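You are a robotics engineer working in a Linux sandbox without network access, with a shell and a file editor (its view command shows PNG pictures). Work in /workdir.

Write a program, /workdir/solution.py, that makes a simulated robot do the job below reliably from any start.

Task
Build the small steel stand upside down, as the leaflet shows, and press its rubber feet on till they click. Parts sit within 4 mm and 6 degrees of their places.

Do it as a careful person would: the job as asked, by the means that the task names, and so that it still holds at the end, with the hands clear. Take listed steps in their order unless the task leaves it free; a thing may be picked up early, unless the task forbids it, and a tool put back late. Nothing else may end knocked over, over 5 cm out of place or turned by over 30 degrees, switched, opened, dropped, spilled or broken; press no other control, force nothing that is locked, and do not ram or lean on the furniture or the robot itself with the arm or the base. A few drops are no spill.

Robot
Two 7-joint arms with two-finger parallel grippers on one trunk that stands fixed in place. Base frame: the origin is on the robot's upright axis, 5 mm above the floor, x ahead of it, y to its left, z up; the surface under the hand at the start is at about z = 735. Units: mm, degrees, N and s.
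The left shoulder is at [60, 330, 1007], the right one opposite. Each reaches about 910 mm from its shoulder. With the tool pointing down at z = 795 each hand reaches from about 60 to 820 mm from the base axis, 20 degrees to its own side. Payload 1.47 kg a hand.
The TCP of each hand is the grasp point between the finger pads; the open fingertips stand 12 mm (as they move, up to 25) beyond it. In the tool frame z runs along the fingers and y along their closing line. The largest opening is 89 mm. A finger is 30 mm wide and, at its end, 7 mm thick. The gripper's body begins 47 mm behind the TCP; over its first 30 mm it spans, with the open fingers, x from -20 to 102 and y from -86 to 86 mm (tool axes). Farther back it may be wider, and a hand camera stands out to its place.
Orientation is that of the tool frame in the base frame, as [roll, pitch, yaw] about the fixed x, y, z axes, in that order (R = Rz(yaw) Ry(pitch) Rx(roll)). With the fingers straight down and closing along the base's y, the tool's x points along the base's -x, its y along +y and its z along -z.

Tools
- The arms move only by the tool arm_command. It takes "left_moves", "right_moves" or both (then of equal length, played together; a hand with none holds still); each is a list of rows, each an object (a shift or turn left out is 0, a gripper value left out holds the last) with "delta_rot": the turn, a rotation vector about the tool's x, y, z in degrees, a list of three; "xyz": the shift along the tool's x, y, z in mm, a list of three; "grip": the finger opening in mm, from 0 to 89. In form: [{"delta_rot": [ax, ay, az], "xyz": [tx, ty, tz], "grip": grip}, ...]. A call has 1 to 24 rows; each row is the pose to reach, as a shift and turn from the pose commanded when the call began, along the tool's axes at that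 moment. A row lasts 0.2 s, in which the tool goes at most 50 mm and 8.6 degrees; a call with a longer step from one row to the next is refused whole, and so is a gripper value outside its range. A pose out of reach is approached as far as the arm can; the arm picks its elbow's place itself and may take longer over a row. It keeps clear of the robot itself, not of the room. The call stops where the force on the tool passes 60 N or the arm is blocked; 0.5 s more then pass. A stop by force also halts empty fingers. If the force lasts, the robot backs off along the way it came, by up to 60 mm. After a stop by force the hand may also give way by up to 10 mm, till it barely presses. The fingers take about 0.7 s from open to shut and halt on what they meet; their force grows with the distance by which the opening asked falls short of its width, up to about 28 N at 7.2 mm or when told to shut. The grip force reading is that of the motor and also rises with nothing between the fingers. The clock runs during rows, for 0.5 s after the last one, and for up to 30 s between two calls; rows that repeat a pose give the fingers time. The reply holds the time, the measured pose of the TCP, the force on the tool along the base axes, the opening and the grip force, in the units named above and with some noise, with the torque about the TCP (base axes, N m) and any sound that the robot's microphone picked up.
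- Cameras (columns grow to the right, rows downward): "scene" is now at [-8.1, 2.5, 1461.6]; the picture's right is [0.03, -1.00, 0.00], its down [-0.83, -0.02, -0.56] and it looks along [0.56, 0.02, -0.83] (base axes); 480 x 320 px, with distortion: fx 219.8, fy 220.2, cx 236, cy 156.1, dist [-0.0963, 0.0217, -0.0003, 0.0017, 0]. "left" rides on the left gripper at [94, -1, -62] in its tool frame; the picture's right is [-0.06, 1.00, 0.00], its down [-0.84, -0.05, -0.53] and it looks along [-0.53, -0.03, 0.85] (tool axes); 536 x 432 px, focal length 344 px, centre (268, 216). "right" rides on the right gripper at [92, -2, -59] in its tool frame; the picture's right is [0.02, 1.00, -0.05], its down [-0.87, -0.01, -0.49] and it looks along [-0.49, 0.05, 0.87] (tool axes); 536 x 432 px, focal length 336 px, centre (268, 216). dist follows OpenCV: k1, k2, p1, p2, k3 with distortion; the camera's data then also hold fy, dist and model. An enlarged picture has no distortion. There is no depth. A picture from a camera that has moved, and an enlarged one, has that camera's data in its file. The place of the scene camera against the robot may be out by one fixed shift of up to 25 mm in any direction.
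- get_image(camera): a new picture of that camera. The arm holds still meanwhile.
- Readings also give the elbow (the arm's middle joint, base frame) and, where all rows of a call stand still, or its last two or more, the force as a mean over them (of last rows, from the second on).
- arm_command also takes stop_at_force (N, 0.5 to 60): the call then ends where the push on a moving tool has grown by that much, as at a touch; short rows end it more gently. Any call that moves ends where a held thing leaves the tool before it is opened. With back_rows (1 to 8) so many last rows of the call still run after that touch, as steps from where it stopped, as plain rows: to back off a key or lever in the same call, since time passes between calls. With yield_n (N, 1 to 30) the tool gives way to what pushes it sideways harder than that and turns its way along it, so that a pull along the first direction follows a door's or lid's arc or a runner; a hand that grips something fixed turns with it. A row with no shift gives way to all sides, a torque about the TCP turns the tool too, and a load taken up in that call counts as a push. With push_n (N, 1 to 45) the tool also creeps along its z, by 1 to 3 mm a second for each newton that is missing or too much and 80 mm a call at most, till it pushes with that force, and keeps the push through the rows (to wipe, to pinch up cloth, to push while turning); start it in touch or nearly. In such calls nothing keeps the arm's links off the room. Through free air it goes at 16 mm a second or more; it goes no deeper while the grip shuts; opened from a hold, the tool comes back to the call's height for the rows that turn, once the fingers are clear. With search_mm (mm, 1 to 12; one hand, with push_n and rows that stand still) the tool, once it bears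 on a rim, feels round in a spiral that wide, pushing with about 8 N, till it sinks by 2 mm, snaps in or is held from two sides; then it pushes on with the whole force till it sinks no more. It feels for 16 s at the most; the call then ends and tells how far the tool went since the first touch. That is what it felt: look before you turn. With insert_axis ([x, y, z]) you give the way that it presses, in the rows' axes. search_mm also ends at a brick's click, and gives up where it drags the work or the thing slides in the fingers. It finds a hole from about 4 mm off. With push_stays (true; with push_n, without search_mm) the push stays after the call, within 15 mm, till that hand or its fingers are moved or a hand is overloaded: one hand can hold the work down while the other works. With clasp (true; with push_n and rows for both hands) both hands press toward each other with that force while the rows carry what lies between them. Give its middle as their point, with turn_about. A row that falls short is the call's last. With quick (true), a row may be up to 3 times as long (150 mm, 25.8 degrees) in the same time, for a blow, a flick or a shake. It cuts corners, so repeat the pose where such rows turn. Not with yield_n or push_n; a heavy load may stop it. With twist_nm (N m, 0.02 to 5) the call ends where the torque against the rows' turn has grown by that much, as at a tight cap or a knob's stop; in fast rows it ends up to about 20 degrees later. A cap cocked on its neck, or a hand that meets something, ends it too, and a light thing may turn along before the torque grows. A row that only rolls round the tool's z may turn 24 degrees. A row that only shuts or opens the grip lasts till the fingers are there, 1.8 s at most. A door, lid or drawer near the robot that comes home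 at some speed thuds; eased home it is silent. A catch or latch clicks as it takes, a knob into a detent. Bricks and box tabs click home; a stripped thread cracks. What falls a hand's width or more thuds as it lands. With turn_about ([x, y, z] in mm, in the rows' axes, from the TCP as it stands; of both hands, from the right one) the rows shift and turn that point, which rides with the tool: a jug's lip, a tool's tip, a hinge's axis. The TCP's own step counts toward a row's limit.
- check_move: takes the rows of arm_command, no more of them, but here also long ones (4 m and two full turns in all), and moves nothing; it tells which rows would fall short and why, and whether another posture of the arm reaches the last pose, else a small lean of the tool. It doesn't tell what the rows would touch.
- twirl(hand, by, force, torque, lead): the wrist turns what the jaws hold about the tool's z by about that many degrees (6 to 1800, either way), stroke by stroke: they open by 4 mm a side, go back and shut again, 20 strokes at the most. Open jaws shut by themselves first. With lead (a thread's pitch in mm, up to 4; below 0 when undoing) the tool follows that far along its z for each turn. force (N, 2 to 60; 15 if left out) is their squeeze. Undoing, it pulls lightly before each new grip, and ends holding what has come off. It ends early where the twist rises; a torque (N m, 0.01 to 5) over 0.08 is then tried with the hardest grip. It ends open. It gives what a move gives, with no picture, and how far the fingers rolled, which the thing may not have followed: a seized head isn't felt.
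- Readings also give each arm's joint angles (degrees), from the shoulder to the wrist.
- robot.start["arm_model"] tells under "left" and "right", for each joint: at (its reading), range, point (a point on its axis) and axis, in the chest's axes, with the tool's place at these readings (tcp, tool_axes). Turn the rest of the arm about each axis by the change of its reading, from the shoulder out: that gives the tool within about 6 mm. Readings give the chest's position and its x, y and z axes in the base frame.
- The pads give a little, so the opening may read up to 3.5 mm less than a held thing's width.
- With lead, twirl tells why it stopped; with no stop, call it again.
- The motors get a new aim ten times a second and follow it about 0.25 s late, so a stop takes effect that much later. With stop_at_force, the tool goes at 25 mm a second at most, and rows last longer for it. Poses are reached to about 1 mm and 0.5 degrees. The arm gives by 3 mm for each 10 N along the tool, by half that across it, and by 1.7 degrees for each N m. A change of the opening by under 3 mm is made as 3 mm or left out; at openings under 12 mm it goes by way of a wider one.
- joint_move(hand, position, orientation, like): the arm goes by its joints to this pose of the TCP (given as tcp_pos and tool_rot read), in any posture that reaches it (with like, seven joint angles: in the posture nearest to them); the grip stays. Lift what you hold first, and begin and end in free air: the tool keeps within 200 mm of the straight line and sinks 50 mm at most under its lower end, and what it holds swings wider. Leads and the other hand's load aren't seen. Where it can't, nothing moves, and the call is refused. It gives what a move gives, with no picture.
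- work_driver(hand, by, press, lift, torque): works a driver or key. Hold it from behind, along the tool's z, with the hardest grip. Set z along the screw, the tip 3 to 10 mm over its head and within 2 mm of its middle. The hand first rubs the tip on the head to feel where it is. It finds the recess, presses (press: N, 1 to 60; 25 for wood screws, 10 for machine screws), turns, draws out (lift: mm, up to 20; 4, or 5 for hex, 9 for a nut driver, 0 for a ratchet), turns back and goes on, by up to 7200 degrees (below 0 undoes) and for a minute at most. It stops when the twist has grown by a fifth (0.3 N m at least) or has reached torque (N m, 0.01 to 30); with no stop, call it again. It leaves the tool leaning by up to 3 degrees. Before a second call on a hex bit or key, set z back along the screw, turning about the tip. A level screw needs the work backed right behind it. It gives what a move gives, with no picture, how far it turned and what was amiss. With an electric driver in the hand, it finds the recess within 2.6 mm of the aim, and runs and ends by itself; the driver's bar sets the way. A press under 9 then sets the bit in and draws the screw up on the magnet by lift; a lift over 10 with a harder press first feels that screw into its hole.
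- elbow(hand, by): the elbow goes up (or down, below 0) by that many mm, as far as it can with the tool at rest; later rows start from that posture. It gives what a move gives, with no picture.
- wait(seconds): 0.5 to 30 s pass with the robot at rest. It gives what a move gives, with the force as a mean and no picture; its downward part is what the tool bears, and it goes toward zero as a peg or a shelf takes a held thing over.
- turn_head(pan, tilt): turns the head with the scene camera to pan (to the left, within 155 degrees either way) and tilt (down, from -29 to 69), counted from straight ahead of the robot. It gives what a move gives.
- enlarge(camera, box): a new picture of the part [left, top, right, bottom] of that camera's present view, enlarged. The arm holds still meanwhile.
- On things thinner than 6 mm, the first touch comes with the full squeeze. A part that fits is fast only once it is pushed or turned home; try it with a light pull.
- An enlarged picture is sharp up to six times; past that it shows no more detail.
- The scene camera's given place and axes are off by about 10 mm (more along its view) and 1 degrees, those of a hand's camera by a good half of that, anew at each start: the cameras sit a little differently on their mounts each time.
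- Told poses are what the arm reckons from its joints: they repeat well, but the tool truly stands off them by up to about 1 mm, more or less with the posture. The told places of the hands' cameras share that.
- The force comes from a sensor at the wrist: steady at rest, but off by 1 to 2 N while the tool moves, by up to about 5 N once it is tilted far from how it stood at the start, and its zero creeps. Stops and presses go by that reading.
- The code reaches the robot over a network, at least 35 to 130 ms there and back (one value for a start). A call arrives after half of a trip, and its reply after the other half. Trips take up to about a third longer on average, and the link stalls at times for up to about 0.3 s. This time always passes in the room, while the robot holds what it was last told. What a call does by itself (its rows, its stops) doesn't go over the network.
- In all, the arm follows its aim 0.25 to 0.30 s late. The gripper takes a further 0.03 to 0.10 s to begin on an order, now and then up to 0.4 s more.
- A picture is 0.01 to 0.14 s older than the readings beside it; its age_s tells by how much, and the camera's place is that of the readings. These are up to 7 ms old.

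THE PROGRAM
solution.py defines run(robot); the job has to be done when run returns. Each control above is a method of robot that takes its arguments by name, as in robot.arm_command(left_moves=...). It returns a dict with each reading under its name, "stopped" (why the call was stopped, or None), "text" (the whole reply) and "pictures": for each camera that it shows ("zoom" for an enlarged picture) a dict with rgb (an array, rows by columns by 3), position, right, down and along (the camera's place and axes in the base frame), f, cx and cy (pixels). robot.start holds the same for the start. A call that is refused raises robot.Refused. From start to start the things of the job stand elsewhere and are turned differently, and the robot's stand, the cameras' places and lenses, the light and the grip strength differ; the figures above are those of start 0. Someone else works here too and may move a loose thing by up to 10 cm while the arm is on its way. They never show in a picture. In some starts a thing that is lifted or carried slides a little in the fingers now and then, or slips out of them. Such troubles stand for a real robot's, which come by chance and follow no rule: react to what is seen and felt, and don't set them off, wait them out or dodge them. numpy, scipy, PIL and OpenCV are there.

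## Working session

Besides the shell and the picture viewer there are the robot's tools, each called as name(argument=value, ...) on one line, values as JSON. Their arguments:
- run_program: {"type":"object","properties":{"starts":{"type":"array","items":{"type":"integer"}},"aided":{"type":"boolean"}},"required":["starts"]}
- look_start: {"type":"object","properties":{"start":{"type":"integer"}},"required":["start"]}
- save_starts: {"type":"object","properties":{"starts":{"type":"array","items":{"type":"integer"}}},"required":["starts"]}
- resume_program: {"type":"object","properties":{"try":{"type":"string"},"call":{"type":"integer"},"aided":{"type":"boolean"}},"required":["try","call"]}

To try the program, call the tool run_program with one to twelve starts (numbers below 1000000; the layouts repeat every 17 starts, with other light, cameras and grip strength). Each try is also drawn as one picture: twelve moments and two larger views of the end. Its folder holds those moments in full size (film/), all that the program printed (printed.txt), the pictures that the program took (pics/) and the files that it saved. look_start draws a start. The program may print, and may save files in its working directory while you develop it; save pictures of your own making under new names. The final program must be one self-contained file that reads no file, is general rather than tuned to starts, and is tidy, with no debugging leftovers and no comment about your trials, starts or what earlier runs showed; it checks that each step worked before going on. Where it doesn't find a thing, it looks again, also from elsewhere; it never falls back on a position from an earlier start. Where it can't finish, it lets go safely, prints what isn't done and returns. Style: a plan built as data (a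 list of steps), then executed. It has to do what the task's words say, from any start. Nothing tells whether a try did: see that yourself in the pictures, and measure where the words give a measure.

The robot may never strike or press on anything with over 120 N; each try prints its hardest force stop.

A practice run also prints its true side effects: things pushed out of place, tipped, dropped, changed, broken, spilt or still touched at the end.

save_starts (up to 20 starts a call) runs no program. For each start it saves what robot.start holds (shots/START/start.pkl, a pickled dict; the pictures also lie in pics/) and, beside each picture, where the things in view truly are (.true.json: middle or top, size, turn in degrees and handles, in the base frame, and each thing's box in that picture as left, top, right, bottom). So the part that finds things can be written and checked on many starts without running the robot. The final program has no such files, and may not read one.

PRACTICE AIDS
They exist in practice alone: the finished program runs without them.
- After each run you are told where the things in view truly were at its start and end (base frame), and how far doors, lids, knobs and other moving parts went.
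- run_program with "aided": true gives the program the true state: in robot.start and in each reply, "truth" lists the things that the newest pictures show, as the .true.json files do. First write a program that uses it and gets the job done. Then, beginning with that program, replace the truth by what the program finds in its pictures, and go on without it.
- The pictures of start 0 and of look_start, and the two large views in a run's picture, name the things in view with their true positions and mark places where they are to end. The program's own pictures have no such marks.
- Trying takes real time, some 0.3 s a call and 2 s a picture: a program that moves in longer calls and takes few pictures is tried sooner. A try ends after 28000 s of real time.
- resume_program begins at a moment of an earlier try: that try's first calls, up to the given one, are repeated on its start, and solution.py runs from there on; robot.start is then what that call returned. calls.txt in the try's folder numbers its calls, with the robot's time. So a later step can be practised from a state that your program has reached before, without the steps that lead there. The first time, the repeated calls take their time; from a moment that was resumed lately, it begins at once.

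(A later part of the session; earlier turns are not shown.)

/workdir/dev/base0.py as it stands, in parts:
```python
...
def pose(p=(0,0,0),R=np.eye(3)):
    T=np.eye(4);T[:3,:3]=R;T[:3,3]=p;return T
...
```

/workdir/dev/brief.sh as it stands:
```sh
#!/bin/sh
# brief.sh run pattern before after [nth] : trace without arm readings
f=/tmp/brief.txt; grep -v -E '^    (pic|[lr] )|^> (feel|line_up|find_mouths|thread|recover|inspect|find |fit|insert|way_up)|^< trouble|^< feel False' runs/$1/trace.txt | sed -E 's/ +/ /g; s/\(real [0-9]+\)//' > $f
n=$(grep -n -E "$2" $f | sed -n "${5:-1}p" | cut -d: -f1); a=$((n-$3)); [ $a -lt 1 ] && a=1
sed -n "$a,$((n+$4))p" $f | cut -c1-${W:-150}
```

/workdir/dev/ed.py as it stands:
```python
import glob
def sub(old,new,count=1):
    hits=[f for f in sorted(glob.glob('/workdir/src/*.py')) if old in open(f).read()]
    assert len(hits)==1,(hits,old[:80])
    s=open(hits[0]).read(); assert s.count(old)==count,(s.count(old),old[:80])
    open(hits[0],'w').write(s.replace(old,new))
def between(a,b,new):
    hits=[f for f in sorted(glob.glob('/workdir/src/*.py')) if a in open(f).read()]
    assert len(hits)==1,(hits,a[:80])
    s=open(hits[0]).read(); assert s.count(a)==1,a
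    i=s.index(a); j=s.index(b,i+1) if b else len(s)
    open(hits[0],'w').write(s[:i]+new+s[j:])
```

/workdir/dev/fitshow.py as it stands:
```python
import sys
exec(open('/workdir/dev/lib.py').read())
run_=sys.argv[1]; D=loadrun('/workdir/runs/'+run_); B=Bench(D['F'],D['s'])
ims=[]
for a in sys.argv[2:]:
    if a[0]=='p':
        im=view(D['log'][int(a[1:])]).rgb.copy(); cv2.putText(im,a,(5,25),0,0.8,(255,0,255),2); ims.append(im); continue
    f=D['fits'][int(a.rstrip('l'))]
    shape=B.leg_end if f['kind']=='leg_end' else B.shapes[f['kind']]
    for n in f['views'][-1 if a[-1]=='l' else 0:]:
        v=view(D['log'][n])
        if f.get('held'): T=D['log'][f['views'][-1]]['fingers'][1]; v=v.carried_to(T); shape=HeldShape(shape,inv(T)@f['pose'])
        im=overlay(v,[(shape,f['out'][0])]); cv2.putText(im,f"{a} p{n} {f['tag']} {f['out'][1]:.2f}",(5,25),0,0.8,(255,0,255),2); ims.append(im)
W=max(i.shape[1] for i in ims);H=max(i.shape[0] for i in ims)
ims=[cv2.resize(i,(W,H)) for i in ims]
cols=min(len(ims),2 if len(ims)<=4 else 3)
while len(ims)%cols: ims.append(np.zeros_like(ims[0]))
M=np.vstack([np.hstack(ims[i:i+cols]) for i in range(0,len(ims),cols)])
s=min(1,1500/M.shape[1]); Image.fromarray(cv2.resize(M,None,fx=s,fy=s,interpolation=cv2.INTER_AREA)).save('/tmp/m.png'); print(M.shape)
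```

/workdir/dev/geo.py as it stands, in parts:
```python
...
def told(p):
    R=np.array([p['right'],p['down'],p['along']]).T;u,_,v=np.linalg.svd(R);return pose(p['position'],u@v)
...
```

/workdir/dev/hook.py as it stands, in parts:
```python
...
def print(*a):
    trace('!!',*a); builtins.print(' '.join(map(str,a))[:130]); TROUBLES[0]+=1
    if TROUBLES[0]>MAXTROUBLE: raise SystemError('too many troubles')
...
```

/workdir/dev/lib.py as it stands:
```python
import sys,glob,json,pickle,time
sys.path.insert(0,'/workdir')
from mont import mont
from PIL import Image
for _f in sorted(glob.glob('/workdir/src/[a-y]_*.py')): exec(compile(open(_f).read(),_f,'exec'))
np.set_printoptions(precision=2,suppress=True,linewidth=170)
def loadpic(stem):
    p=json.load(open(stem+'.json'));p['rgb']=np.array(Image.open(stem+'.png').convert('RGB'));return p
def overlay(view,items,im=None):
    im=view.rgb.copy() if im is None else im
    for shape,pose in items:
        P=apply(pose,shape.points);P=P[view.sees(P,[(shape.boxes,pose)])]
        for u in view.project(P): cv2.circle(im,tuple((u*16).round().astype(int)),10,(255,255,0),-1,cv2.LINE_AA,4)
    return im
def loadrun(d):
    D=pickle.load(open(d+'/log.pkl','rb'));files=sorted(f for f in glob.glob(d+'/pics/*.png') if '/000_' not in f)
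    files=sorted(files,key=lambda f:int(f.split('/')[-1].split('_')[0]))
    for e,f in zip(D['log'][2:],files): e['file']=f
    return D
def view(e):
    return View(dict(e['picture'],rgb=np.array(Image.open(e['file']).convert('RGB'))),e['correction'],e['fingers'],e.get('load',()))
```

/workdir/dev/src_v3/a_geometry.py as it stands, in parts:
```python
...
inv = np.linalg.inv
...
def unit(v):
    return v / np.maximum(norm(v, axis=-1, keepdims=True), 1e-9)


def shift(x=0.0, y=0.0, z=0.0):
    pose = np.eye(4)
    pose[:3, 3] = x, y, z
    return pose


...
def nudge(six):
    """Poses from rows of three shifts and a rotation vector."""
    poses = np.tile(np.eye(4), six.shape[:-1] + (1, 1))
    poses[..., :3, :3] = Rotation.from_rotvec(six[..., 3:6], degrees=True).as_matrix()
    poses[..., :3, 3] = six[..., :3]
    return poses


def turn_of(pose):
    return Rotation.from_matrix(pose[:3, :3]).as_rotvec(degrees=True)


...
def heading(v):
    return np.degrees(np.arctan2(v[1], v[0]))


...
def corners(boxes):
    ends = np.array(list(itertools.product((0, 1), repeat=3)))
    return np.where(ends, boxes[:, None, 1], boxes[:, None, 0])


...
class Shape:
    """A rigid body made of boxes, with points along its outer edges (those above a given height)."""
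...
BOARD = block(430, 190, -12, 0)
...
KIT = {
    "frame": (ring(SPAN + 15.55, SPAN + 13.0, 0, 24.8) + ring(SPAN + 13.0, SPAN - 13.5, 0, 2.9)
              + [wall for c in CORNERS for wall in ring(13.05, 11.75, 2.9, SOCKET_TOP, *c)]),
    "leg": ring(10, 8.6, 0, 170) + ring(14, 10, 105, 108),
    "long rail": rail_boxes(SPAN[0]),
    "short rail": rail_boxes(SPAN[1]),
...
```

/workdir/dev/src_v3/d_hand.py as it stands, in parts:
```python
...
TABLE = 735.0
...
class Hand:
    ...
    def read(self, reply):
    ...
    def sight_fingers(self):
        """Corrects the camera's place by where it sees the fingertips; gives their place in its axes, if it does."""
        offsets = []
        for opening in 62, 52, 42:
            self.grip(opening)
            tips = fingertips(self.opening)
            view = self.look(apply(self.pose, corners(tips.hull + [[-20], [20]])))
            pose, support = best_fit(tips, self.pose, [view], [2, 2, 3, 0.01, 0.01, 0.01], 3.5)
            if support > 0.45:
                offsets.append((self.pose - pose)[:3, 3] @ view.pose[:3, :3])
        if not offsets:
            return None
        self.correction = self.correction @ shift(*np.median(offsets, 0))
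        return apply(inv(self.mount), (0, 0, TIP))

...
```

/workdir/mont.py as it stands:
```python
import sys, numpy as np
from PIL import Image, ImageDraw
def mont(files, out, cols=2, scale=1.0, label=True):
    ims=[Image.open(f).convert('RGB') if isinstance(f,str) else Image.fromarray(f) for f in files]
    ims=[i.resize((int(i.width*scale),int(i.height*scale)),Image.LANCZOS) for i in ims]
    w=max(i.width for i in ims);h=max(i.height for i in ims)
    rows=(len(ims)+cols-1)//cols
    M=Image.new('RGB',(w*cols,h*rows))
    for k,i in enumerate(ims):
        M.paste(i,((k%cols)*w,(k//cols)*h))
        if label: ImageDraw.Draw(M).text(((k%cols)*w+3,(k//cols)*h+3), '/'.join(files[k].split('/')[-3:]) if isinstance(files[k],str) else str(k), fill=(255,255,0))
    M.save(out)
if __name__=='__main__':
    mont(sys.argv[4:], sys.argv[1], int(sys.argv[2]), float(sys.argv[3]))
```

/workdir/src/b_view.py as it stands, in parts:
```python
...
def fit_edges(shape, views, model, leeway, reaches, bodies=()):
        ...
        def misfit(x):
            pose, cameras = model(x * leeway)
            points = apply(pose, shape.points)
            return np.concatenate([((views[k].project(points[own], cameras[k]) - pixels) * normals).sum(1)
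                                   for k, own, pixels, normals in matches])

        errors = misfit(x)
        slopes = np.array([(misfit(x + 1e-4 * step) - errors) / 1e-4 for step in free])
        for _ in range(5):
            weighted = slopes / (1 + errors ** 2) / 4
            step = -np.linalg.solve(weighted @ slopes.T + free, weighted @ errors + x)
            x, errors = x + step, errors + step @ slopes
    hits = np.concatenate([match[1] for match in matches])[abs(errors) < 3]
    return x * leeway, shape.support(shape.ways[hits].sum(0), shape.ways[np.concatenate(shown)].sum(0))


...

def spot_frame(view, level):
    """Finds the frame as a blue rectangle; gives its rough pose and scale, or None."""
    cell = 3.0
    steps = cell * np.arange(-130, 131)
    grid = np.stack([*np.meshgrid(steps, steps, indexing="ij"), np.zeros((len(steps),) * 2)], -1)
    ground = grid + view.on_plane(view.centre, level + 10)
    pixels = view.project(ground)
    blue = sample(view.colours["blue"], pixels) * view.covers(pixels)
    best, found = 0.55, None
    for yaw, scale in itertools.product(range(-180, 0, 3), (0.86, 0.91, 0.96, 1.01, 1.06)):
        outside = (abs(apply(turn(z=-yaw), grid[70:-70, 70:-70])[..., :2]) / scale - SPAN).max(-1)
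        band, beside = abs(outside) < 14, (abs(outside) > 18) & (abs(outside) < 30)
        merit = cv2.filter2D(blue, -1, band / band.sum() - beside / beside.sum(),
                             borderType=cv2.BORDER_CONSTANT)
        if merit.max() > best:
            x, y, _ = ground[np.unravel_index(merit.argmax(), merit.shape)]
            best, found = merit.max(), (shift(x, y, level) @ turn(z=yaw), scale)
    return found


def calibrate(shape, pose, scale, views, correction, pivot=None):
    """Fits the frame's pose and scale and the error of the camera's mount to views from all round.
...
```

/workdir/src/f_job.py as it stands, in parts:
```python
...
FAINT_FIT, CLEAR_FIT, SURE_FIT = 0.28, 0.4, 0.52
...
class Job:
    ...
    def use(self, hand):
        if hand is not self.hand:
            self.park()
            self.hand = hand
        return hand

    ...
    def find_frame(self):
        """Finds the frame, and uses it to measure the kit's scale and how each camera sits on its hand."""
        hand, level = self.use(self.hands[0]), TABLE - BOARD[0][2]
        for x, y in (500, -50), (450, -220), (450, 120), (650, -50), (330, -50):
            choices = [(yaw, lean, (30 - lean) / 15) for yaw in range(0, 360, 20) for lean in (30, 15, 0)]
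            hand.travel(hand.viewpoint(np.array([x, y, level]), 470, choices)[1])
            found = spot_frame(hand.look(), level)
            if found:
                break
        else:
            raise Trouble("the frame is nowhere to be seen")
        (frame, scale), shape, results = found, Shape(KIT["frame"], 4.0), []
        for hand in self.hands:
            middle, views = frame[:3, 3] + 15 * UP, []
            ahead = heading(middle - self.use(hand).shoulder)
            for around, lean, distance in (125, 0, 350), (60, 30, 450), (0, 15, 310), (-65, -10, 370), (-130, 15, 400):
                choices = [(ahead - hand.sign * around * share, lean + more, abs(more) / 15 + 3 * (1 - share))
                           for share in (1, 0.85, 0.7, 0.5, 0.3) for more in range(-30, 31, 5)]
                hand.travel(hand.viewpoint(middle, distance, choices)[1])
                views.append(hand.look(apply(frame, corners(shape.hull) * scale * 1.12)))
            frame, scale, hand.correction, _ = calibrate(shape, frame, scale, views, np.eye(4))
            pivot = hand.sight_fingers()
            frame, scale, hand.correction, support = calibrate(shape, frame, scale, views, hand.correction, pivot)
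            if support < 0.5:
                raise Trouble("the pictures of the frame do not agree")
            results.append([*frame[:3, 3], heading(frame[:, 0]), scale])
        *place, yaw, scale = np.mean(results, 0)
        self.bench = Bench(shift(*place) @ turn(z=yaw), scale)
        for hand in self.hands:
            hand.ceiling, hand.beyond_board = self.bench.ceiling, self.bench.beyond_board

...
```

run_program(starts=[103,106,107,109])

```text
start 103: the program ran to its end; ended at 1644 s after 908 calls; force stops 0; side effects: st sleeve0 was dropped, not set down; picture: runs/030_start103/film.png
truly, at the start (base frame, mm): stand leg middle [484.0, 190.0, 839.0], turned 91.0 degrees; square sleeve middle [650.0, 212.0, 761.0], turned 29.0 degrees; stand leg middle [496.0, -369.0, 839.0], turned 89.0 degrees; square sleeve middle [453.0, -537.0, 768.0], turned 129.0 degrees; stand leg middle [571.0, -394.0, 839.0], turned 91.0 degrees; square sleeve middle [471.0, -474.0, 779.0], turned 147.0 degrees; stand leg middle [558.0, 192.0, 839.0], turned 91.0 degrees; square sleeve middle [264.0, 172.0, 779.0], turned 138.0 degrees; long rail middle [422.0, 67.0, 766.0], turned 178.0 degrees; long rail middle [430.0, 139.0, 766.0], turned -10.0 degrees; short rail middle [457.0, -267.0, 766.0], turned 0.0 degrees; short rail middle [647.0, -281.0, 762.0], turned 76.0 degrees; rubber foot middle [507.0, 261.0, 769.0], turned 75.0 degrees; rubber foot middle [617.0, -465.0, 769.0], turned -12.0 degrees; rubber foot middle [299.0, -292.0, 769.0], turned -104.0 degrees; rubber foot middle [314.0, 5.0, 769.0], turned 148.0 degrees
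truly, at the end (base frame, mm): stand leg middle [365.0, -1.0, 842.0], turned 91.0 degrees; square sleeve middle [557.0, 233.0, 772.0], turned 24.0 degrees; stand leg middle [369.0, -210.0, 842.0], turned 91.0 degrees; square sleeve middle [453.0, -537.0, 768.0], turned 129.0 degrees; stand leg middle [522.0, -206.0, 842.0], turned 91.0 degrees; square sleeve middle [471.0, -474.0, 779.0], turned 147.0 degrees; stand leg middle [517.0, -104.0, 775.0], turned 92.0 degrees; square sleeve middle [264.0, 172.0, 779.0], turned 138.0 degrees; long rail middle [422.0, 67.0, 766.0], turned 178.0 degrees; long rail middle [430.0, 139.0, 766.0], turned -10.0 degrees; short rail middle [457.0, -267.0, 766.0], turned 0.0 degrees; short rail middle [647.0, -281.0, 762.0], turned 76.0 degrees; rubber foot middle [507.0, 261.0, 769.0], turned 75.0 degrees; rubber foot middle [617.0, -465.0, 769.0], turned -12.0 degrees; rubber foot middle [299.0, -292.0, 769.0], turned -104.0 degrees; rubber foot middle [314.0, 5.0, 769.0], turned 148.0 degrees
find the frame: the pictures of the frame do not agree
find the frame: the pictures of the frame do not agree
make room for the stand: test drop
fit leg 2: test drop
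fit leg 4: a part was not where it had been
fit leg 4: the leg was not where it seemed to be
fit leg 4: the leg was not where it seemed to be
fit leg 4: no loose leg is to be found
fit leg 4: a part was not where it had been
fit leg 4: a part was not where it had been
fit leg 4: a part was not where it had been
fit leg 4: the leg was not where it seemed to be
fit leg 4: a part was not where it had been
fit leg 4: a part was not where it had been
fit leg 4: a part was not where it had been
fit leg 4: a part was not where it had been
Not done: fit leg 4; make room for the rails; fit long rail 1; fit long rail 2; fit short rail 1; fit short rail 2; fit sleeve 1;

start 106: the program ran to its end; ended at 2537 s after 1497 calls; force stops 0; side effects: st long1 was dropped, not set down; st leg1 was dropped, not set down; st sleeve1 was dropped, not set down; st short1 was dropped, not set down; picture: runs/030_start106/film.png
truly, at the start (base frame, mm): stand leg middle [542.0, 296.0, 828.0], turned 98.0 degrees; square sleeve middle [534.0, 335.0, 764.0], turned 7.0 degrees; stand leg middle [610.0, -328.0, 828.0], turned 96.0 degrees; square sleeve middle [398.0, -34.0, 764.0], turned -153.0 degrees; stand leg middle [689.0, -320.0, 828.0], turned 96.0 degrees; square sleeve middle [719.0, -122.0, 764.0], turned -10.0 degrees; stand leg middle [621.0, 304.0, 828.0], turned -88.0 degrees; square sleeve middle [379.0, 411.0, 752.0], turned 85.0 degrees; long rail middle [522.0, 157.0, 751.0], turned 175.0 degrees; long rail middle [507.0, 237.0, 751.0], turned -170.0 degrees; short rail middle [534.0, -189.0, 751.0], turned -176.0 degrees; short rail middle [554.0, -281.0, 751.0], turned -2.0 degrees; rubber foot middle [330.0, 239.0, 754.0], turned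 110.0 degrees; rubber foot middle [696.0, -379.0, 754.0], turned -141.0 degrees; rubber foot middle [388.0, -127.0, 754.0], turned -142.0 degrees; rubber foot middle [529.0, 392.0, 754.0], turned 133.0 degrees
truly, at the end (base frame, mm): stand leg middle [434.0, 81.0, 831.0], turned 6.0 degrees; square sleeve middle [596.0, 99.0, 880.0], turned 96.0 degrees; stand leg middle [620.0, -124.0, 831.0], turned 96.0 degrees; square sleeve middle [620.0, -124.0, 880.0], turned -84.0 degrees; stand leg middle [596.0, 99.0, 831.0], turned -174.0 degrees; square sleeve middle [433.0, 81.0, 880.0], turned 6.0 degrees; long rail middle [608.0, -12.0, 861.0], turned 96.0 degrees; long rail middle [446.0, -30.0, 861.0], turned -84.0 degrees; short rail middle [514.0, 90.0, 864.0], turned -174.0 degrees; short rail middle [538.0, -131.0, 864.0], turned 6.0 degrees; rubber foot middle [434.0, 81.0, 912.0], turned -175.0 degrees; rubber foot middle [620.0, -124.0, 912.0], turned -84.0 degrees; rubber foot middle [457.0, -141.0, 912.0], turned -174.0 degrees; rubber foot middle [596.0, 99.0, 912.0], turned -174.0 degrees; paint tin middle [664.0, -656.0, 811.0], turned 21.0 degrees
make room for the stand: test drop
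fit leg 1: test drop
fit leg 1: test drop
fit long rail 2: test drop
fit long rail 2: the end of a leg is not to be seen
fit long rail 2: test drop
fit short rail 2: test drop
fit sleeve 1: test drop
fit foot 3: test drop
fit foot 3: the foot was no longer there
fit foot 3: test drop
fit foot 3: the fingers did not close on the foot
fit foot 4: the fingers did not close on the foot
fit foot 4: the fingers did not close on the foot
The stand is built and its feet are pressed on.

start 107: the program ran to its end; ended at 5353 s after 3074 calls; force stops 0; side effects: st leg1 was dropped, not set down; st leg0 was dropped, not set down; st long0 was dropped, not set down; st long1 was dropped, not set down; st sleeve1 was dropped, not set down; picture: runs/030_start107/film.png
truly, at the start (base frame, mm): stand leg middle [643.0, 202.0, 832.0], turned 84.0 degrees; square sleeve middle [771.0, 253.0, 768.0], turned 112.0 degrees; stand leg middle [573.0, -420.0, 832.0], turned 84.0 degrees; square sleeve middle [713.0, -411.0, 768.0], turned 110.0 degrees; stand leg middle [652.0, -429.0, 832.0], turned 88.0 degrees; square sleeve middle [411.0, -322.0, 768.0], turned 135.0 degrees; stand leg middle [722.0, 194.0, 832.0], turned 84.0 degrees; square sleeve middle [717.0, 272.0, 768.0], turned 16.0 degrees; long rail middle [582.0, 64.0, 755.0], turned 175.0 degrees; long rail middle [582.0, 153.0, 755.0], turned 174.0 degrees; short rail middle [557.0, -295.0, 755.0], turned 156.0 degrees; short rail middle [704.0, -178.0, 755.0], turned -99.0 degrees; rubber foot middle [598.0, 287.0, 758.0], turned -37.0 degrees; rubber foot middle [436.0, -488.0, 758.0], turned 17.0 degrees; rubber foot middle [417.0, -418.0, 758.0], turned -42.0 degrees; rubber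 foot middle [531.0, 297.0, 758.0], turned 88.0 degrees
truly, at the end (base frame, mm): stand leg middle [663.0, 107.0, 832.0], turned -96.0 degrees; square sleeve middle [772.0, 253.0, 768.0], turned 112.0 degrees; stand leg middle [585.0, 136.0, 832.0], turned -141.0 degrees; square sleeve middle [557.0, -343.0, 761.0], turned -105.0 degrees; stand leg middle [507.0, 162.0, 832.0], turned 83.0 degrees; square sleeve middle [411.0, -322.0, 768.0], turned 135.0 degrees; stand leg middle [455.0, 230.0, 832.0], turned -51.0 degrees; square sleeve middle [718.0, 272.0, 768.0], turned 16.0 degrees; long rail middle [725.0, -51.0, 763.0], turned -132.0 degrees; long rail middle [505.0, -17.0, 780.0], turned 32.0 degrees; short rail middle [558.0, -295.0, 755.0], turned 156.0 degrees; short rail middle [506.0, -420.0, 755.0], turned 129.0 degrees; rubber foot middle [599.0, 287.0, 758.0], turned -37.0 degrees; rubber foot middle [436.0, -488.0, 758.0], turned 17.0 degrees; rubber foot middle [418.0, -418.0, 758.0], turned -42.0 degrees; rubber foot middle [532.0, 297.0, 758.0], turned 88.0 degrees
make room for the stand: test drop
fit leg 1: test drop
fit leg 3: test drop
fit leg 3: a part was not where it had been
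fit long rail 1: test drop
fit long rail 2: there is no way to grasp the long rail
fit long rail 2: test drop
fit long rail 2: there is no way to grasp the long rail
fit long rail 2: there is no way to grasp the long rail
fit long rail 2: a part was not where it had been
fit long rail 2: there is no way to grasp the long rail
fit long rail 2: there is no way to grasp the long rail
fit long rail 2: there is no way to grasp the long rail
fit long rail 2: there is no way to grasp the long rail
fit long rail 2: there is no way to grasp the long rail
fit long rail 2: there is no way to grasp the long rail
fit long rail 2: there is no way to grasp the long rail
Not done: fit long rail 2; fit short rail 1; fit short rail 2; fit sleeve 1; fit sleeve 2; fit sleeve 3; fit sleeve 4; fit foot 1;

start 109: the program ran to its end; ended at 3769 s after 2335 calls; force stops 0; side effects: st short1 was dropped, not set down; st short0 was dropped, not set down; st long0 was dropped, not set down; picture: runs/030_start109/film.png
truly, at the start (base frame, mm): stand leg middle [451.0, 253.0, 835.0], turned 90.0 degrees; square sleeve middle [281.0, 187.0, 775.0], turned -158.0 degrees; stand leg middle [455.0, -334.0, 835.0], turned 90.0 degrees; square sleeve middle [630.0, -311.0, 757.0], turned -23.0 degrees; stand leg middle [530.0, -333.0, 835.0], turned 4.0 degrees; square sleeve middle [300.0, -253.0, 775.0], turned 178.0 degrees; stand leg middle [524.0, 225.0, 835.0], turned 78.0 degrees; square sleeve middle [375.0, 405.0, 764.0], turned -102.0 degrees; long rail middle [430.0, 138.0, 762.0], turned 172.0 degrees; long rail middle [232.0, 182.0, 762.0], turned -88.0 degrees; short rail middle [593.0, -396.0, 762.0], turned -1.0 degrees; short rail middle [609.0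, -252.0, 760.0], turned -176.0 degrees; rubber foot middle [492.0, 338.0, 765.0], turned -26.0 degrees; rubber foot middle [260.0, -64.0, 765.0], turned 38.0 degrees; rubber foot middle [405.0, -437.0, 765.0], turned 58.0 degrees; rubber foot middle [423.0, 379.0, 758.0], turned -68.0 degrees
truly, at the end (base frame, mm): stand leg middle [330.0, 63.0, 838.0], turned 0.0 degrees; square sleeve middle [281.0, 187.0, 775.0], turned -158.0 degrees; stand leg middle [331.0, -145.0, 838.0], turned 90.0 degrees; square sleeve middle [369.0, -341.0, 768.0], turned 3.0 degrees; stand leg middle [484.0, -144.0, 838.0], turned 0.0 degrees; square sleeve middle [300.0, -253.0, 775.0], turned 178.0 degrees; stand leg middle [482.0, 64.0, 838.0], turned 0.0 degrees; square sleeve middle [375.0, 405.0, 764.0], turned -102.0 degrees; long rail middle [346.0, 239.0, 762.0], turned -44.0 degrees; long rail middle [331.0, -40.0, 866.0], turned -90.0 degrees; short rail middle [435.0, -183.0, 766.0], turned -3.0 degrees; short rail middle [448.0, -260.0, 762.0], turned -179.0 degrees; rubber foot middle [492.0, 338.0, 765.0], turned -26.0 degrees; rubber foot middle [260.0, -64.0, 765.0], turned 38.0 degrees; rubber foot middle [405.0, -437.0, 765.0], turned 58.0 degrees; rubber foot middle [423.0, 379.0, 758.0], turned -68.0 degrees
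fit long rail 1: test drop
fit long rail 1: test drop
fit short rail 1: test drop
fit short rail 1: there is no way to grasp the short rail
fit short rail 1: test drop
fit short rail 2: there is no way to grasp the short rail
fit short rail 2: there is no way to grasp the short rail
fit short rail 2: there is no way to grasp the short rail
fit short rail 2: there is no way to grasp the short rail
fit short rail 2: the long rail was no longer there
fit short rail 2: there is no way to grasp the short rail
fit short rail 2: there is no way to grasp the short rail
fit short rail 2: there is no way to grasp the short rail
fit short rail 2: there is no way to grasp the short rail
fit short rail 2: there is no way to grasp the short rail
fit short rail 2: there is no way to grasp the short rail
fit short rail 2: there is no way to grasp the short rail
Not done: fit short rail 2; fit sleeve 1; fit sleeve 2; fit sleeve 3; fit sleeve 4; fit foot 1; fit foot 2; fit foot 3; fit foot 4
```

```bash
cd /workdir && grep -E "find_frame|FIT" runs/030_start103/trace.txt | sed -E 's/ +/ /g' | cut -c1-170 | head -44; python3 dev/fitshow.py 030_start103 p3 p4 p5 p11 p12 p13
```

```text
> find_frame (real 0)
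 FIT 0 find_frame tips sup 0.17 d [ 0.15 -1.15 2. ] [-0.01 -0. 0. ] pics [8]
 FIT 1 find_frame tips sup 0.19 d [ 0.47 1.54 -0.75] [ 0.01 -0. 0. ] pics [9]
 FIT 2 find_frame tips sup 0.22 d [-1.49 -0.77 -1.54] [0. 0. 0.] pics [10]
< trouble find_frame the pictures of the frame do not agree
> find_frame (real 28)
 FIT 3 find_frame tips sup 0.64 d [-0.23 -1.44 10.05] [ 0. -0.01 0. ] pics [17]
 FIT 4 find_frame tips sup 0.66 d [-0.18 -1.32 9.85] [ 0. -0. -0.] pics [18]
 FIT 5 find_frame tips sup 0.66 d [-0.22 -1.22 9.52] [ 0. -0. 0.] pics [19]
< trouble find_frame the pictures of the frame do not agree
> find_frame (real 53)
 FIT 6 find_frame tips sup 0.24 d [-3.42 -0.32 2.49] [ 0. -0. -0.] pics [26]
 FIT 7 find_frame tips sup 0.10 d [-1.23 -4.96 5.03] [ 0. 0. -0.] pics [27]
 FIT 8 find_frame tips sup 0.17 d [-2.33 -1.25 -4.64] [0. 0. 0.] pics [28]
 FIT 9 find_frame tips sup 0.66 d [0.36 2.51 3.77] [-0.01 -0. 0. ] pics [34]
 FIT 10 find_frame tips sup 0.60 d [0.37 2.43 3.63] [-0. -0. -0.] pics [35]
 FIT 11 find_frame tips sup 0.62 d [0.4 2.31 3.51] [-0. -0. -0.] pics [36]
< find_frame [ 443.9 -103.9 760.4] z[0. 0. 1.] yaw -88.9 s 0.9274 [-1.61 -9.68 1.28][0.58 0.07 0.2 ] [ 7.5 -1.25 -4.83][-0.08 0.18 0.1 ]
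 FIT 17 inspect sleeve sup 0.79 d [ 0.86 0.84 -1.45] [-0.21 0.17 0.18] pics [50, 51, 52]
 FIT 18 pick sleeve sup 0.79 d [-0.85 -0.2 0.42] [ 0. -0. -0.02] pics [53]
 FIT 19 inspect leg sup 0.81 d [0.16 0.29 0.79] [-0.05 -0.02 0.26] pics [55, 56, 57]
 FIT 20 pick leg sup 0.81 d [ 0.03 0.33 -0.1 ] [-0.01 -0. -0.11] pics [58]
 FIT 21 insert leg sup 0.79 d [-0.36 -0.01 0.69] [ 0.02 0.07 -0.06] pics [60, 61]
 FIT 22 find_mouths frame sup 0.79 d [-0.3 -0.83 -0.32] [-0.06 -0.1 0.03] pics [59, 60, 61]
 FIT 23 thread leg sup 0.81 d [ 0.18 -0.23 0.06] [-0.12 -0.2 0.11] pics [62]
 FIT 24 insert leg sup 0.73 d [-0.3 0.15 -0.06] [-0.08 0.02 0.04] pics [63]
 FIT 25 inspect leg sup 0.85 d [0.17 0.64 1.12] [-0.03 -0.13 0.54] pics [65, 66, 67]
 FIT 26 pick leg sup 0.87 d [ 0.09 -0.27 0.11] [ 0.01 -0. -0.2 ] pics [68]
 FIT 36 inspect leg sup 0.84 d [0.03 0.58 0.38] [ 0.01 -0.1 0.33] pics [79, 80, 81]
 FIT 37 pick leg sup 0.82 d [ 0. 0.23 -0.17] [-0.01 -0. -0.23] pics [82]
 FIT 38 insert leg sup 0.80 d [-0.28 -0.4 0.84] [-0.29 -0.05 0. ] pics [84, 85]
 FIT 39 find_mouths frame sup 0.78 d [ 0.51 -0.15 -0.63] [ 0.05 -0.16 0.1 ] pics [83, 84, 85]
 FIT 40 thread leg sup 0.76 d [ 0.33 0.15 -0.47] [ 0.05 -0.21 -0.01] pics [86]
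 FIT 41 insert leg sup 0.76 d [-0.02 -0.49 -0.81] [-0.19 0.04 -0.04] pics [87]
 FIT 42 inspect leg sup 0.84 d [-0.04 0.38 1.1 ] [-0.08 -0.03 -0.15] pics [89, 90, 91]
 FIT 43 pick leg sup 0.85 d [-0.43 0.21 -0.71] [-0.02 -0.01 -0.36] pics [92]
 FIT 44 insert leg sup 0.79 d [ 0.34 -0.66 0.1 ] [-0.32 0.02 -0.18] pics [94, 95]
 FIT 45 find_mouths frame sup 0.80 d [ 0.53 -0.62 -0.36] [-0.05 0.03 -0.04] pics [93, 94, 95]
 FIT 46 thread leg sup 0.78 d [ 0.21 0.15 -0.12] [ 0.02 -0.24 -0.01] pics [96]
 FIT 47 insert leg sup 0.80 d [-0.44 -0.73 -0.59] [-0.15 0.01 -0.15] pics [97]
 FIT 62 inspect leg sup 0.17 d [-5.79 1.68 1. ] [ 0.75 3.79 -0.83] pics [124, 125, 126]
 FIT 65 inspect leg sup 0.14 d [-3.86 -3.1 6.92] [ 4.36 -0.7 1.44] pics [131, 132, 133]
 FIT 101 inspect leg sup 0.12 d [0.32 0.45 1. ] [ 1.6 -1.48 -0.81] pics [204, 205, 206]
(864, 1608, 3)
```

View /tmp/m.png

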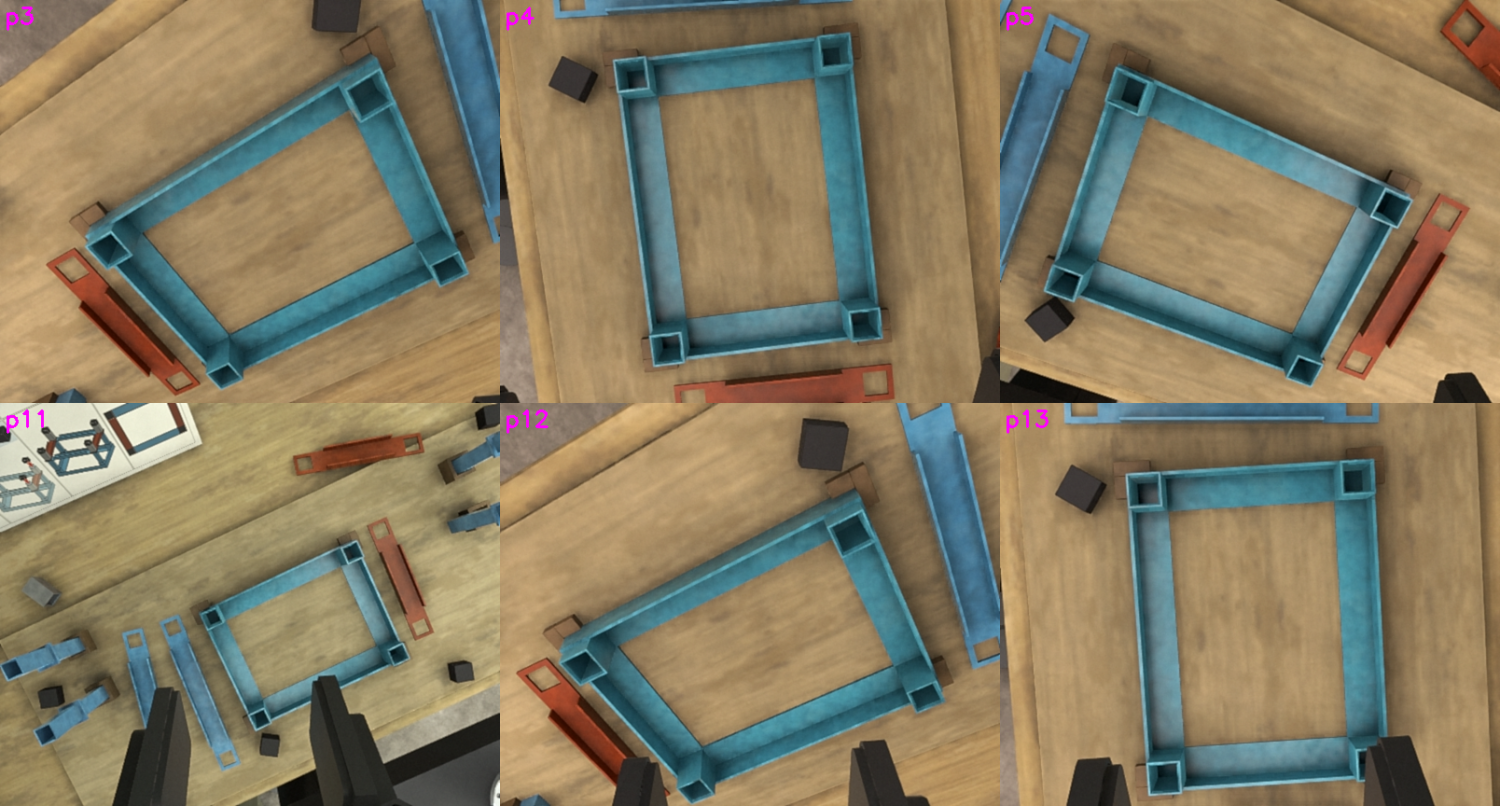

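```bash
cd /workdir && grep -h "^< find_frame" runs/02[3-9]*/trace.txt runs/030*/trace.txt | sed -E 's/.* s [0-9.]+ //; s/ +/ /g' | awk '!s[substr($0,1,4)]++' | head -30; cd dev; cat > t25.py <<'E'
exec(open('lib.py').read())
D=loadrun('../runs/030_start103');shape=Shape(KIT['frame'],4.0)
for a in 2,11,20:
    V=[view(dict(D['log'][i],correction=np.eye(4))) for i in range(a,a+6)]
    F,s=spot_frame(V[0],747);C=np.eye(4);print(F[:3,3],s)
    for k in range(4):
        t=time.time();F,s,C,sup=calibrate(shape,F,s,V[1:],C);print('  ',F[:3,3],round(s,4),C[:3,3],turn_of(C),round(sup,2),round(time.time()-t,1))
E
python3 t25.py
```

```text
[-0.21 0.65 22.45][ 0.04 0.2 -0.31] [ 7.17 -1.92 7.22][-0.32 -0.03 0.8 ]
[-2.04 -0.33 4.72][ 0.14 -0.2 -0.8 ] [ 0.4 0.19 -1.63][ 0.61 0.74 -0.16]
[ 0.47 -1.48 16.27][ 0.16 -0.34 -0.13] [-0.96 -3.47 -0.57][ 0. 0.24 -0.06]
[ 5.09 -5.76 -4.18][-0.65 0.03 0.36] [-2.65 -1.06 -3.83][ 0.07 -0.48 1.08]
[-3.54 0.04 -3.81][ 0.2 0.63 -0.42] [ 3.31 0.99 12.2 ][-0.59 -0.02 0. ]
[ 4.97 -6.05 -4.01][-0.67 0.06 0.24] [-3.55 -0.96 -3.43][ 0.1 -0.32 0.24]
[ 2.54 -2.09 -3.09][-0.25 -0.1 -0.18] [ 3.93 -1.32 1.19][-0.63 -0.31 -0.64]
[ 3.92 -1.14 7.51][0.35 0. 0.61] [4.16 4.96 1.89][-0.15 -0.24 -0.3 ]
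[4.2 2.53 5.52][-0.29 0.73 0.23] [5.28 6.07 1.89][0.06 0.29 0.02]
[ -0.31 -6.04 -10.01][ 0.14 0.2 -0.22] [-0.62 8.25 2.65][0.28 0.36 0.02]
[-5.57 1.71 5.71][0.23 0.11 0.44] [4.09 3.8 5.29][ 0.29 -0.5 0.31]
[-6.74 -1.22 7.02][ 0.39 -0.53 0.06] [ 9.31 -5.14 -3.69][ 0.61 -0.11 0.59]
[ -2.41 -4.75 -11.72][-0.41 0.41 -0.39] [ 6.48 -0.22 1.78][0.39 0.13 0.13]
[-1.61 -9.68 1.28][0.58 0.07 0.2 ] [ 7.5 -1.25 -4.83][-0.08 0.18 0.1 ]
[ -7.82 -0.37 -10.96][0.02 0.16 0.26] [ 0.62 -0.49 9.94][ 0.06 0.45 -0.14]
[ 446.33 -122.37  747.  ] 1.01
   [ 444.72 -115.88  756.58] 0.8126 [ 3.62  7.73 61.24] [ 1.64 -0.38 -0.93] 0.36 0.3
   [ 444.64 -115.93  757.39] 0.8084 [ 4.22  8.76 62.46] [ 1.79 -0.48 -1.06] 0.36 0.4
   [ 444.64 -115.92  757.31] 0.8091 [ 4.11  8.79 62.22] [ 1.8  -0.46 -1.02] 0.36 0.4
   [ 445.02 -114.34  752.41] 0.857 [ 4.12  8.82 43.86] [ 1.92 -0.42 -0.08] 0.39 0.4
[ 425.8 -102.   747. ] 0.96
   [ 428.17 -104.78  787.94] 0.9694 [  3.21  18.55 -29.87] [ 0.56  0.87 -0.83] 0.4 0.3
   [ 430.56 -107.97  795.72] 1.0178 [  7.9   13.77 -56.11] [-0.26  0.57  0.25] 0.34 0.3
   [ 431.37 -108.42  797.22] 1.0655 [  9.44  12.16 -76.97] [-0.43  0.47  1.13] 0.31 0.3
   [ 431.54 -108.59  797.63] 1.0901 [ 10.14  12.45 -88.2 ] [-0.41  0.41  1.32] 0.31 0.3
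[ 428.06 -103.54  747.  ] 1.01
   [ 432.31 -110.51  758.76] 1.0461 [  8.47   3.21 -38.53] [ 0.26 -1.38  1.78] 0.32 0.3
   [ 443.76 -104.33  760.1 ] 0.9294 [-1.63 -9.45  0.65] [0.61 0.07 0.19] 0.82 0.3
   [ 443.75 -104.34  760.17] 0.9282 [-1.68 -9.48  1.11] [0.6  0.08 0.18] 0.82 0.4
   [ 443.75 -104.34  760.17] 0.9282 [-1.7  -9.46  1.12] [0.61 0.08 0.18] 0.82 0.4
```

```bash
cd /workdir/dev; cat > t25.py <<'E'
exec(open('lib.py').read())
from multiprocessing import Pool
shape=Shape(KIT['frame'],4.0)
def one(r):
    D=loadrun(r);rng=np.random.default_rng(len(r)+int(r[-2:]));out=r[-8:]
    V=[view(dict(D['log'][i],correction=np.eye(4))) for i in range(2,8)]
    true=[e['correction'] for e in D['log'][25:] if abs(e['picture']['f']-D['log'][2]['picture']['f'])<1e-6][-1]
    base=[v.told@true for v in V]
    for trial in range(3):
        err=nudge(rng.normal(size=6)*[9,9,16,.7,.7,.7])
        for v,b in zip(V,base): v.told=v.pose=b@inv(err)
        F,s=spot_frame(V[0],753);S=[]
        for k in range(16):
            g=shift(*rng.normal(0,8,3))@F,rng.uniform(.92,1.02),shift(*rng.normal(0,(6,6,10)))
            for _ in range(2): *g,sup=calibrate(shape,g[0],g[1],V[1:],g[2])
            S.append(sup)
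        S=np.array(S);out+=f"\n   err {err[:3,3].round()} best {S.max():.2f} good {(S>0.68).sum()} next {S[S<=0.68].max(initial=0):.2f}"
    return out
with Pool(2) as P:
    for o in P.imap(one,sorted(glob.glob('../runs/030_*')+glob.glob('../runs/029_*'))): print(o,flush=True)
E
OMP_NUM_THREADS=1 timeout 570 python3 t25.py
```

```text
_start87
   err [8. 3. 8.] best 0.83 good 8 next 0.43
   err [ 7.  3. 15.] best 0.83 good 3 next 0.41
   err [-3. 15.  7.] best 0.83 good 12 next 0.39
_start90
   err [ 7. 10.  0.] best 0.82 good 1 next 0.39
   err [-0.  5. 20.] best 0.82 good 8 next 0.41
   err [ 1.  9. 19.] best 0.82 good 13 next 0.30
_start91
   err [ 2.  1. 20.] best 0.77 good 14 next 0.39
   err [-0. -4.  7.] best 0.77 good 9 next 0.40
   err [ 11.   5. -22.] best 0.77 good 2 next 0.37
_start96
   err [  9. -18. -12.] best 0.78 good 4 next 0.52
   err [  5. -14. -15.] best 0.78 good 12 next 0.34
   err [ 7. -6. -9.] best 0.78 good 10 next 0.38
_start98
   err [ -0.   8. -22.] best 0.84 good 11 next 0.36
   err [-15.   2.   3.] best 0.84 good 2 next 0.48
   err [ -5. -12.   1.] best 0.84 good 1 next 0.47
_start99
   err [-5.  4.  2.] best 0.86 good 1 next 0.45
   err [ -4.  -7. -24.] best 0.86 good 5 next 0.45
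   err [ 5. -8.  3.] best 0.86 good 5 next 0.53
start103
   err [ 5.  2. -1.] best 0.41 good 0 next 0.41
   err [ 4. -5. -0.] best 0.43 good 0 next 0.43
   err [ 6. -4. -9.] best 0.80 good 8 next 0.35
start106
   err [-17. -27.  18.] best 0.40 good 0 next 0.40
   err [ 5. 10.  6.] best 0.85 good 1 next 0.40
   err [ 6. -9. -6.] best 0.85 good 1 next 0.52
start107
   err [11.  7. 15.] best 0.42 good 0 next 0.42
   err [-4. 10. -8.] best 0.45 good 0 next 0.45
   err [-10.   3.  18.] best 0.83 good 5 next 0.47
start109
   err [-4.  0. -3.] best 0.80 good 13 next 0.33
   err [ -5. -16.  -9.] best 0.80 good 13 next 0.36
   err [5. 4. 3.] best 0.80 good 13 next 0.35
```

```bash
cd /workdir && python3 - <<'E'
exec(open('dev/ed.py').read())
sub('''def spot_frame(view, level):''','''def spot_frame(view, level, yaws=range(-180, 0, 3)):''')
sub('''itertools.product(range(-180, 0, 3), (0.86, 0.91, 0.96, 1.01, 1.06)):''','''itertools.product(yaws, np.arange(0.84, 1.13, 0.04)):''')
open('src/b_view.py','a').write('''

def calibrate_afresh(shape, rough, views):
    """Like calibrate, from no more than a rough pose.

    It begins with the shift of the camera that makes the views agree on where the blue rectangle is.
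    """
    rows, aims, scales = [np.eye(6) / 6], [np.zeros(6)], [1.0]
    for view in views:
        found = spot_frame(view, rough[2, 3], heading(rough[:, 0]) + np.array([-3, 0, 3]))
        if found:
            ray = unit(found[0][:3, 3] - view.pose[:3, 3])
            across = np.eye(3) - np.outer(ray, ray)
            rows.append(across @ np.hstack([np.eye(3), -view.pose[:3, :3]]))
            aims.append(across @ (found[0] - rough)[:3, 3])
            scales.append(found[1])
    shifts = np.linalg.lstsq(np.vstack(rows), np.concatenate(aims), rcond=None)[0]
    fits = []
    for scatter in np.random.default_rng(0).normal(size=(30, 7)) * np.linspace(0, 1, 30)[:, None]:
        guess = shifts + 8 * scatter[:6]
        fit = shift(*guess[:3]) @ rough, np.median(scales) + 0.04 * scatter[6], shift(*guess[3:])
        for _ in range(2):
            fit = calibrate(shape, fit[0], fit[1], views, fit[2])
        fits.append(fit)
        if fit[3] > 0.7:
            break
    return max(fits, key=lambda fit: fit[3])
''')
sub('''            frame, scale, hand.correction, _ = calibrate(shape, frame, scale, views, np.eye(4))
            pivot = hand.sight_fingers()
            frame, scale, hand.correction, support = calibrate(shape, frame, scale, views, hand.correction, pivot)
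            if support < 0.5:
                raise''','''            frame, scale, hand.correction, _ = calibrate_afresh(shape, frame, views)
            pivot = hand.sight_fingers()
            frame, scale, hand.correction, support = calibrate(shape, frame, scale, views, hand.correction, pivot)
            if support < 0.58:
                raise''')
sub('''        hand, level = self.use(self.hands[0]), TABLE - BOARD[0][2]
''','''        for hand in self.hands:
            hand.correction = np.eye(4)
        hand, level = self.use(self.hands[0]), TABLE - BOARD[0][2]
''')
sub('''        (frame, scale), shape, results = found, Shape''','''        frame, shape, results = found[0], Shape''')
sub('''corners(shape.hull) * scale * 1.12)''','''corners(shape.hull) * 1.12)''')
E
cd dev; python3 - <<'E'
s=open('t25.py').read()
a=s.index("        F,s=spot");b=s.index("    return out")
s=s[:a]+'''        F,s=spot_frame(V[0],747);t=time.time();f=calibrate_afresh(shape,F,V[1:]);out+=f" | {err[:3,3].round()} {f[3]:.2f} {time.time()-t:.1f}s"
'''+s[b:]
open('t25.py','w').write(s.replace('range(3)','range(5)'))
E
OMP_NUM_THREADS=1 timeout 570 python3 t25.py | sed -E 's/ +/ /g; s/\. / /g'; cd ..; grep -h "tips sup" runs/02[3-9]*/trace.txt runs/030*/trace.txt | awk '{printf "%s ",$6}' | tr ' ' '\n' | sort -n | head -30 | tr '\n' ' '
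```

```text
_start87 | [8 3 8.] 0.83 1.1s | [10 -3 -3.] 0.83 1.0s | [ 6 3 14.] 0.83 1.0s | [-10 -1 -7.] 0.83 1.0s | [ 5 8 -2.] 0.83 1.0s
_start90 | [ 7 10 0.] 0.82 1.1s | [-2 -0 -4.] 0.82 1.0s | [ 1 -6 -20.] 0.82 1.0s | [ 4 13 10.] 0.82 1.0s | [-3 -3 13.] 0.82 0.9s
_start91 | [ 2 1 20.] 0.77 1.1s | [ 5 11 30.] 0.77 1.0s | [ 8 -2 -10.] 0.77 1.0s | [ 4 -1 -22.] 0.77 1.0s | [-1 -2 13.] 0.77 1.0s
_start96 | [ 9 -18 -12.] 0.78 1.1s | [ 0 -2 -11.] 0.78 1.0s | [-23 -1 -8.] 0.78 1.0s | [ 1 4 -14.] 0.78 1.0s | [ 0 1 -1.] 0.78 1.1s
_start98 | [ -0 8 -22.] 0.84 1.2s | [ 6 3 -12.] 0.84 1.1s | [ 0 1 -7.] 0.84 1.1s | [-16 21 -7.] 0.84 1.0s | [-12 -6 9.] 0.84 1.0s
_start99 | [-5 4 2.] 0.86 1.2s | [-5 3 13.] 0.86 1.1s | [ 4 6 -15.] 0.86 1.1s | [ 14 4 -27.] 0.86 1.1s | [-9 1 18.] 0.86 1.1s
start103 | [ 5 2 -1.] 0.80 1.2s | [ 8 5 13.] 0.80 1.0s | [-3 14 -9.] 0.80 1.1s | [-3 2 -5.] 0.80 1.1s | [-12 0 21.] 0.80 1.0s
start106 | [-17 -27 18.] 0.85 1.2s | [-1 -3 22.] 0.85 1.1s | [ 12 3 -17.] 0.85 1.1s | [-18 1 -17.] 0.85 1.2s | [ 8 3 -19.] 0.85 1.1s
start107 | [11 7 15.] 0.83 1.2s | [-2 10 -7.] 0.83 1.1s | [-17 -1 6.] 0.83 1.0s | [ 2 -11 -5.] 0.83 1.1s | [ 3 9 -37.] 0.83 1.1s
start109 | [-4 0 -3.] 0.80 1.2s | [ 3 -0 9.] 0.80 1.1s | [-15 -20 1.] 0.80 1.1s | [ 4 5 11.] 0.80 1.1s | [ 1 -20 -27.] 0.80 1.0s
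0.10 0.17 0.17 0.19 0.19 0.22 0.24 0.45 0.45 0.48 0.48 0.49 0.49 0.50 0.50 0.52 0.52 0.52 0.53 0.55 0.55 0.55 0.56 0.56 0.56 0.57 0.57 0.57 0.58 0.58 
```

```bash
cd /workdir && python3 - <<'E'
exec(open('dev/ed.py').read())
sub("if support < 0.58:","if support < SURE_FIT:")
sub("            if support > 0.45:\n                offsets","            if support > 0.35:\n                offsets")
E
dev/brief.sh 030_start103 "INJECTED leg" 0 200 | grep -E "find leg|forget|inspect|!!|INJ" | cut -c1-130 | head -36; python3 dev/fitshow.py 030_start103 62 65
```

```text
INJECTED leg [ 518.01 1.16 1045.08]
!! fit leg 2: test drop
> forget leg [ 518.01 1.16 1045.08] 
< find leg plain_fits [ 496. -370. 838.]t0 [ 570. -395. 839.]t0
< find leg odd_fits [ 496. -370. 838.]t0 [ 570. -395. 839.]t0
< find leg high_fits [ 496. -370. 838.]t0 [ 570. -395. 839.]t0
< find leg plain_fits [ 496. -370. 838.]t0 [ 570. -395. 839.]t0
< find leg odd_fits [ 496. -370. 838.]t0 [ 570. -395. 839.]t0
< find leg high_fits [ 496. -370. 838.]t0 [ 570. -395. 839.]t0
< find leg plain_fits [ 496. -370. 838.]t0 [ 570. -395. 839.]t0
< find leg odd_fits [ 496. -370. 838.]t0 [ 570. -395. 839.]t0 [382. 62. 773.]t87
 FIT 36 inspect leg sup 0.84 d [0.03 0.58 0.38] [ 0.01 -0.1 0.33] pics [79, 80, 81]
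< inspect [ 570.33 -394.57 838.97] [ 570.3 -394.6 760.1] z[0. 0. 1.] yaw 1.1
 FIT 42 inspect leg sup 0.84 d [-0.04 0.38 1.1 ] [-0.08 -0.03 -0.15] pics [89, 90, 91]
< inspect [ 495.77 -369.29 839.02] [ 495.8 -369.3 760.2] z[-0. 0. 1.] yaw -1.1
> forget leg [381.88 62.4 772.93] 
< find leg plain_fits 
< find leg odd_fits 
< find leg high_fits 
< find leg plain_fits 
< find leg odd_fits 
< find leg high_fits 
< find leg plain_fits 
< find leg odd_fits 
< find leg high_fits 
< find leg plain_fits 
< find leg odd_fits 
< find leg high_fits 
< find leg plain_fits 
< find leg odd_fits [416. 137. 804.]t115
!! fit leg 4: a part was not where it had been
 FIT 62 inspect leg sup 0.17 d [-5.79 1.68 1. ] [ 0.75 3.79 -0.83] pics [124, 125, 126]
> forget leg [415.52 137.49 804.03] 
!! fit leg 4: the leg was not where it seemed to be
< find leg plain_fits 
< find leg odd_fits [403. 74. 796.]t72
(864, 1608, 3)
```

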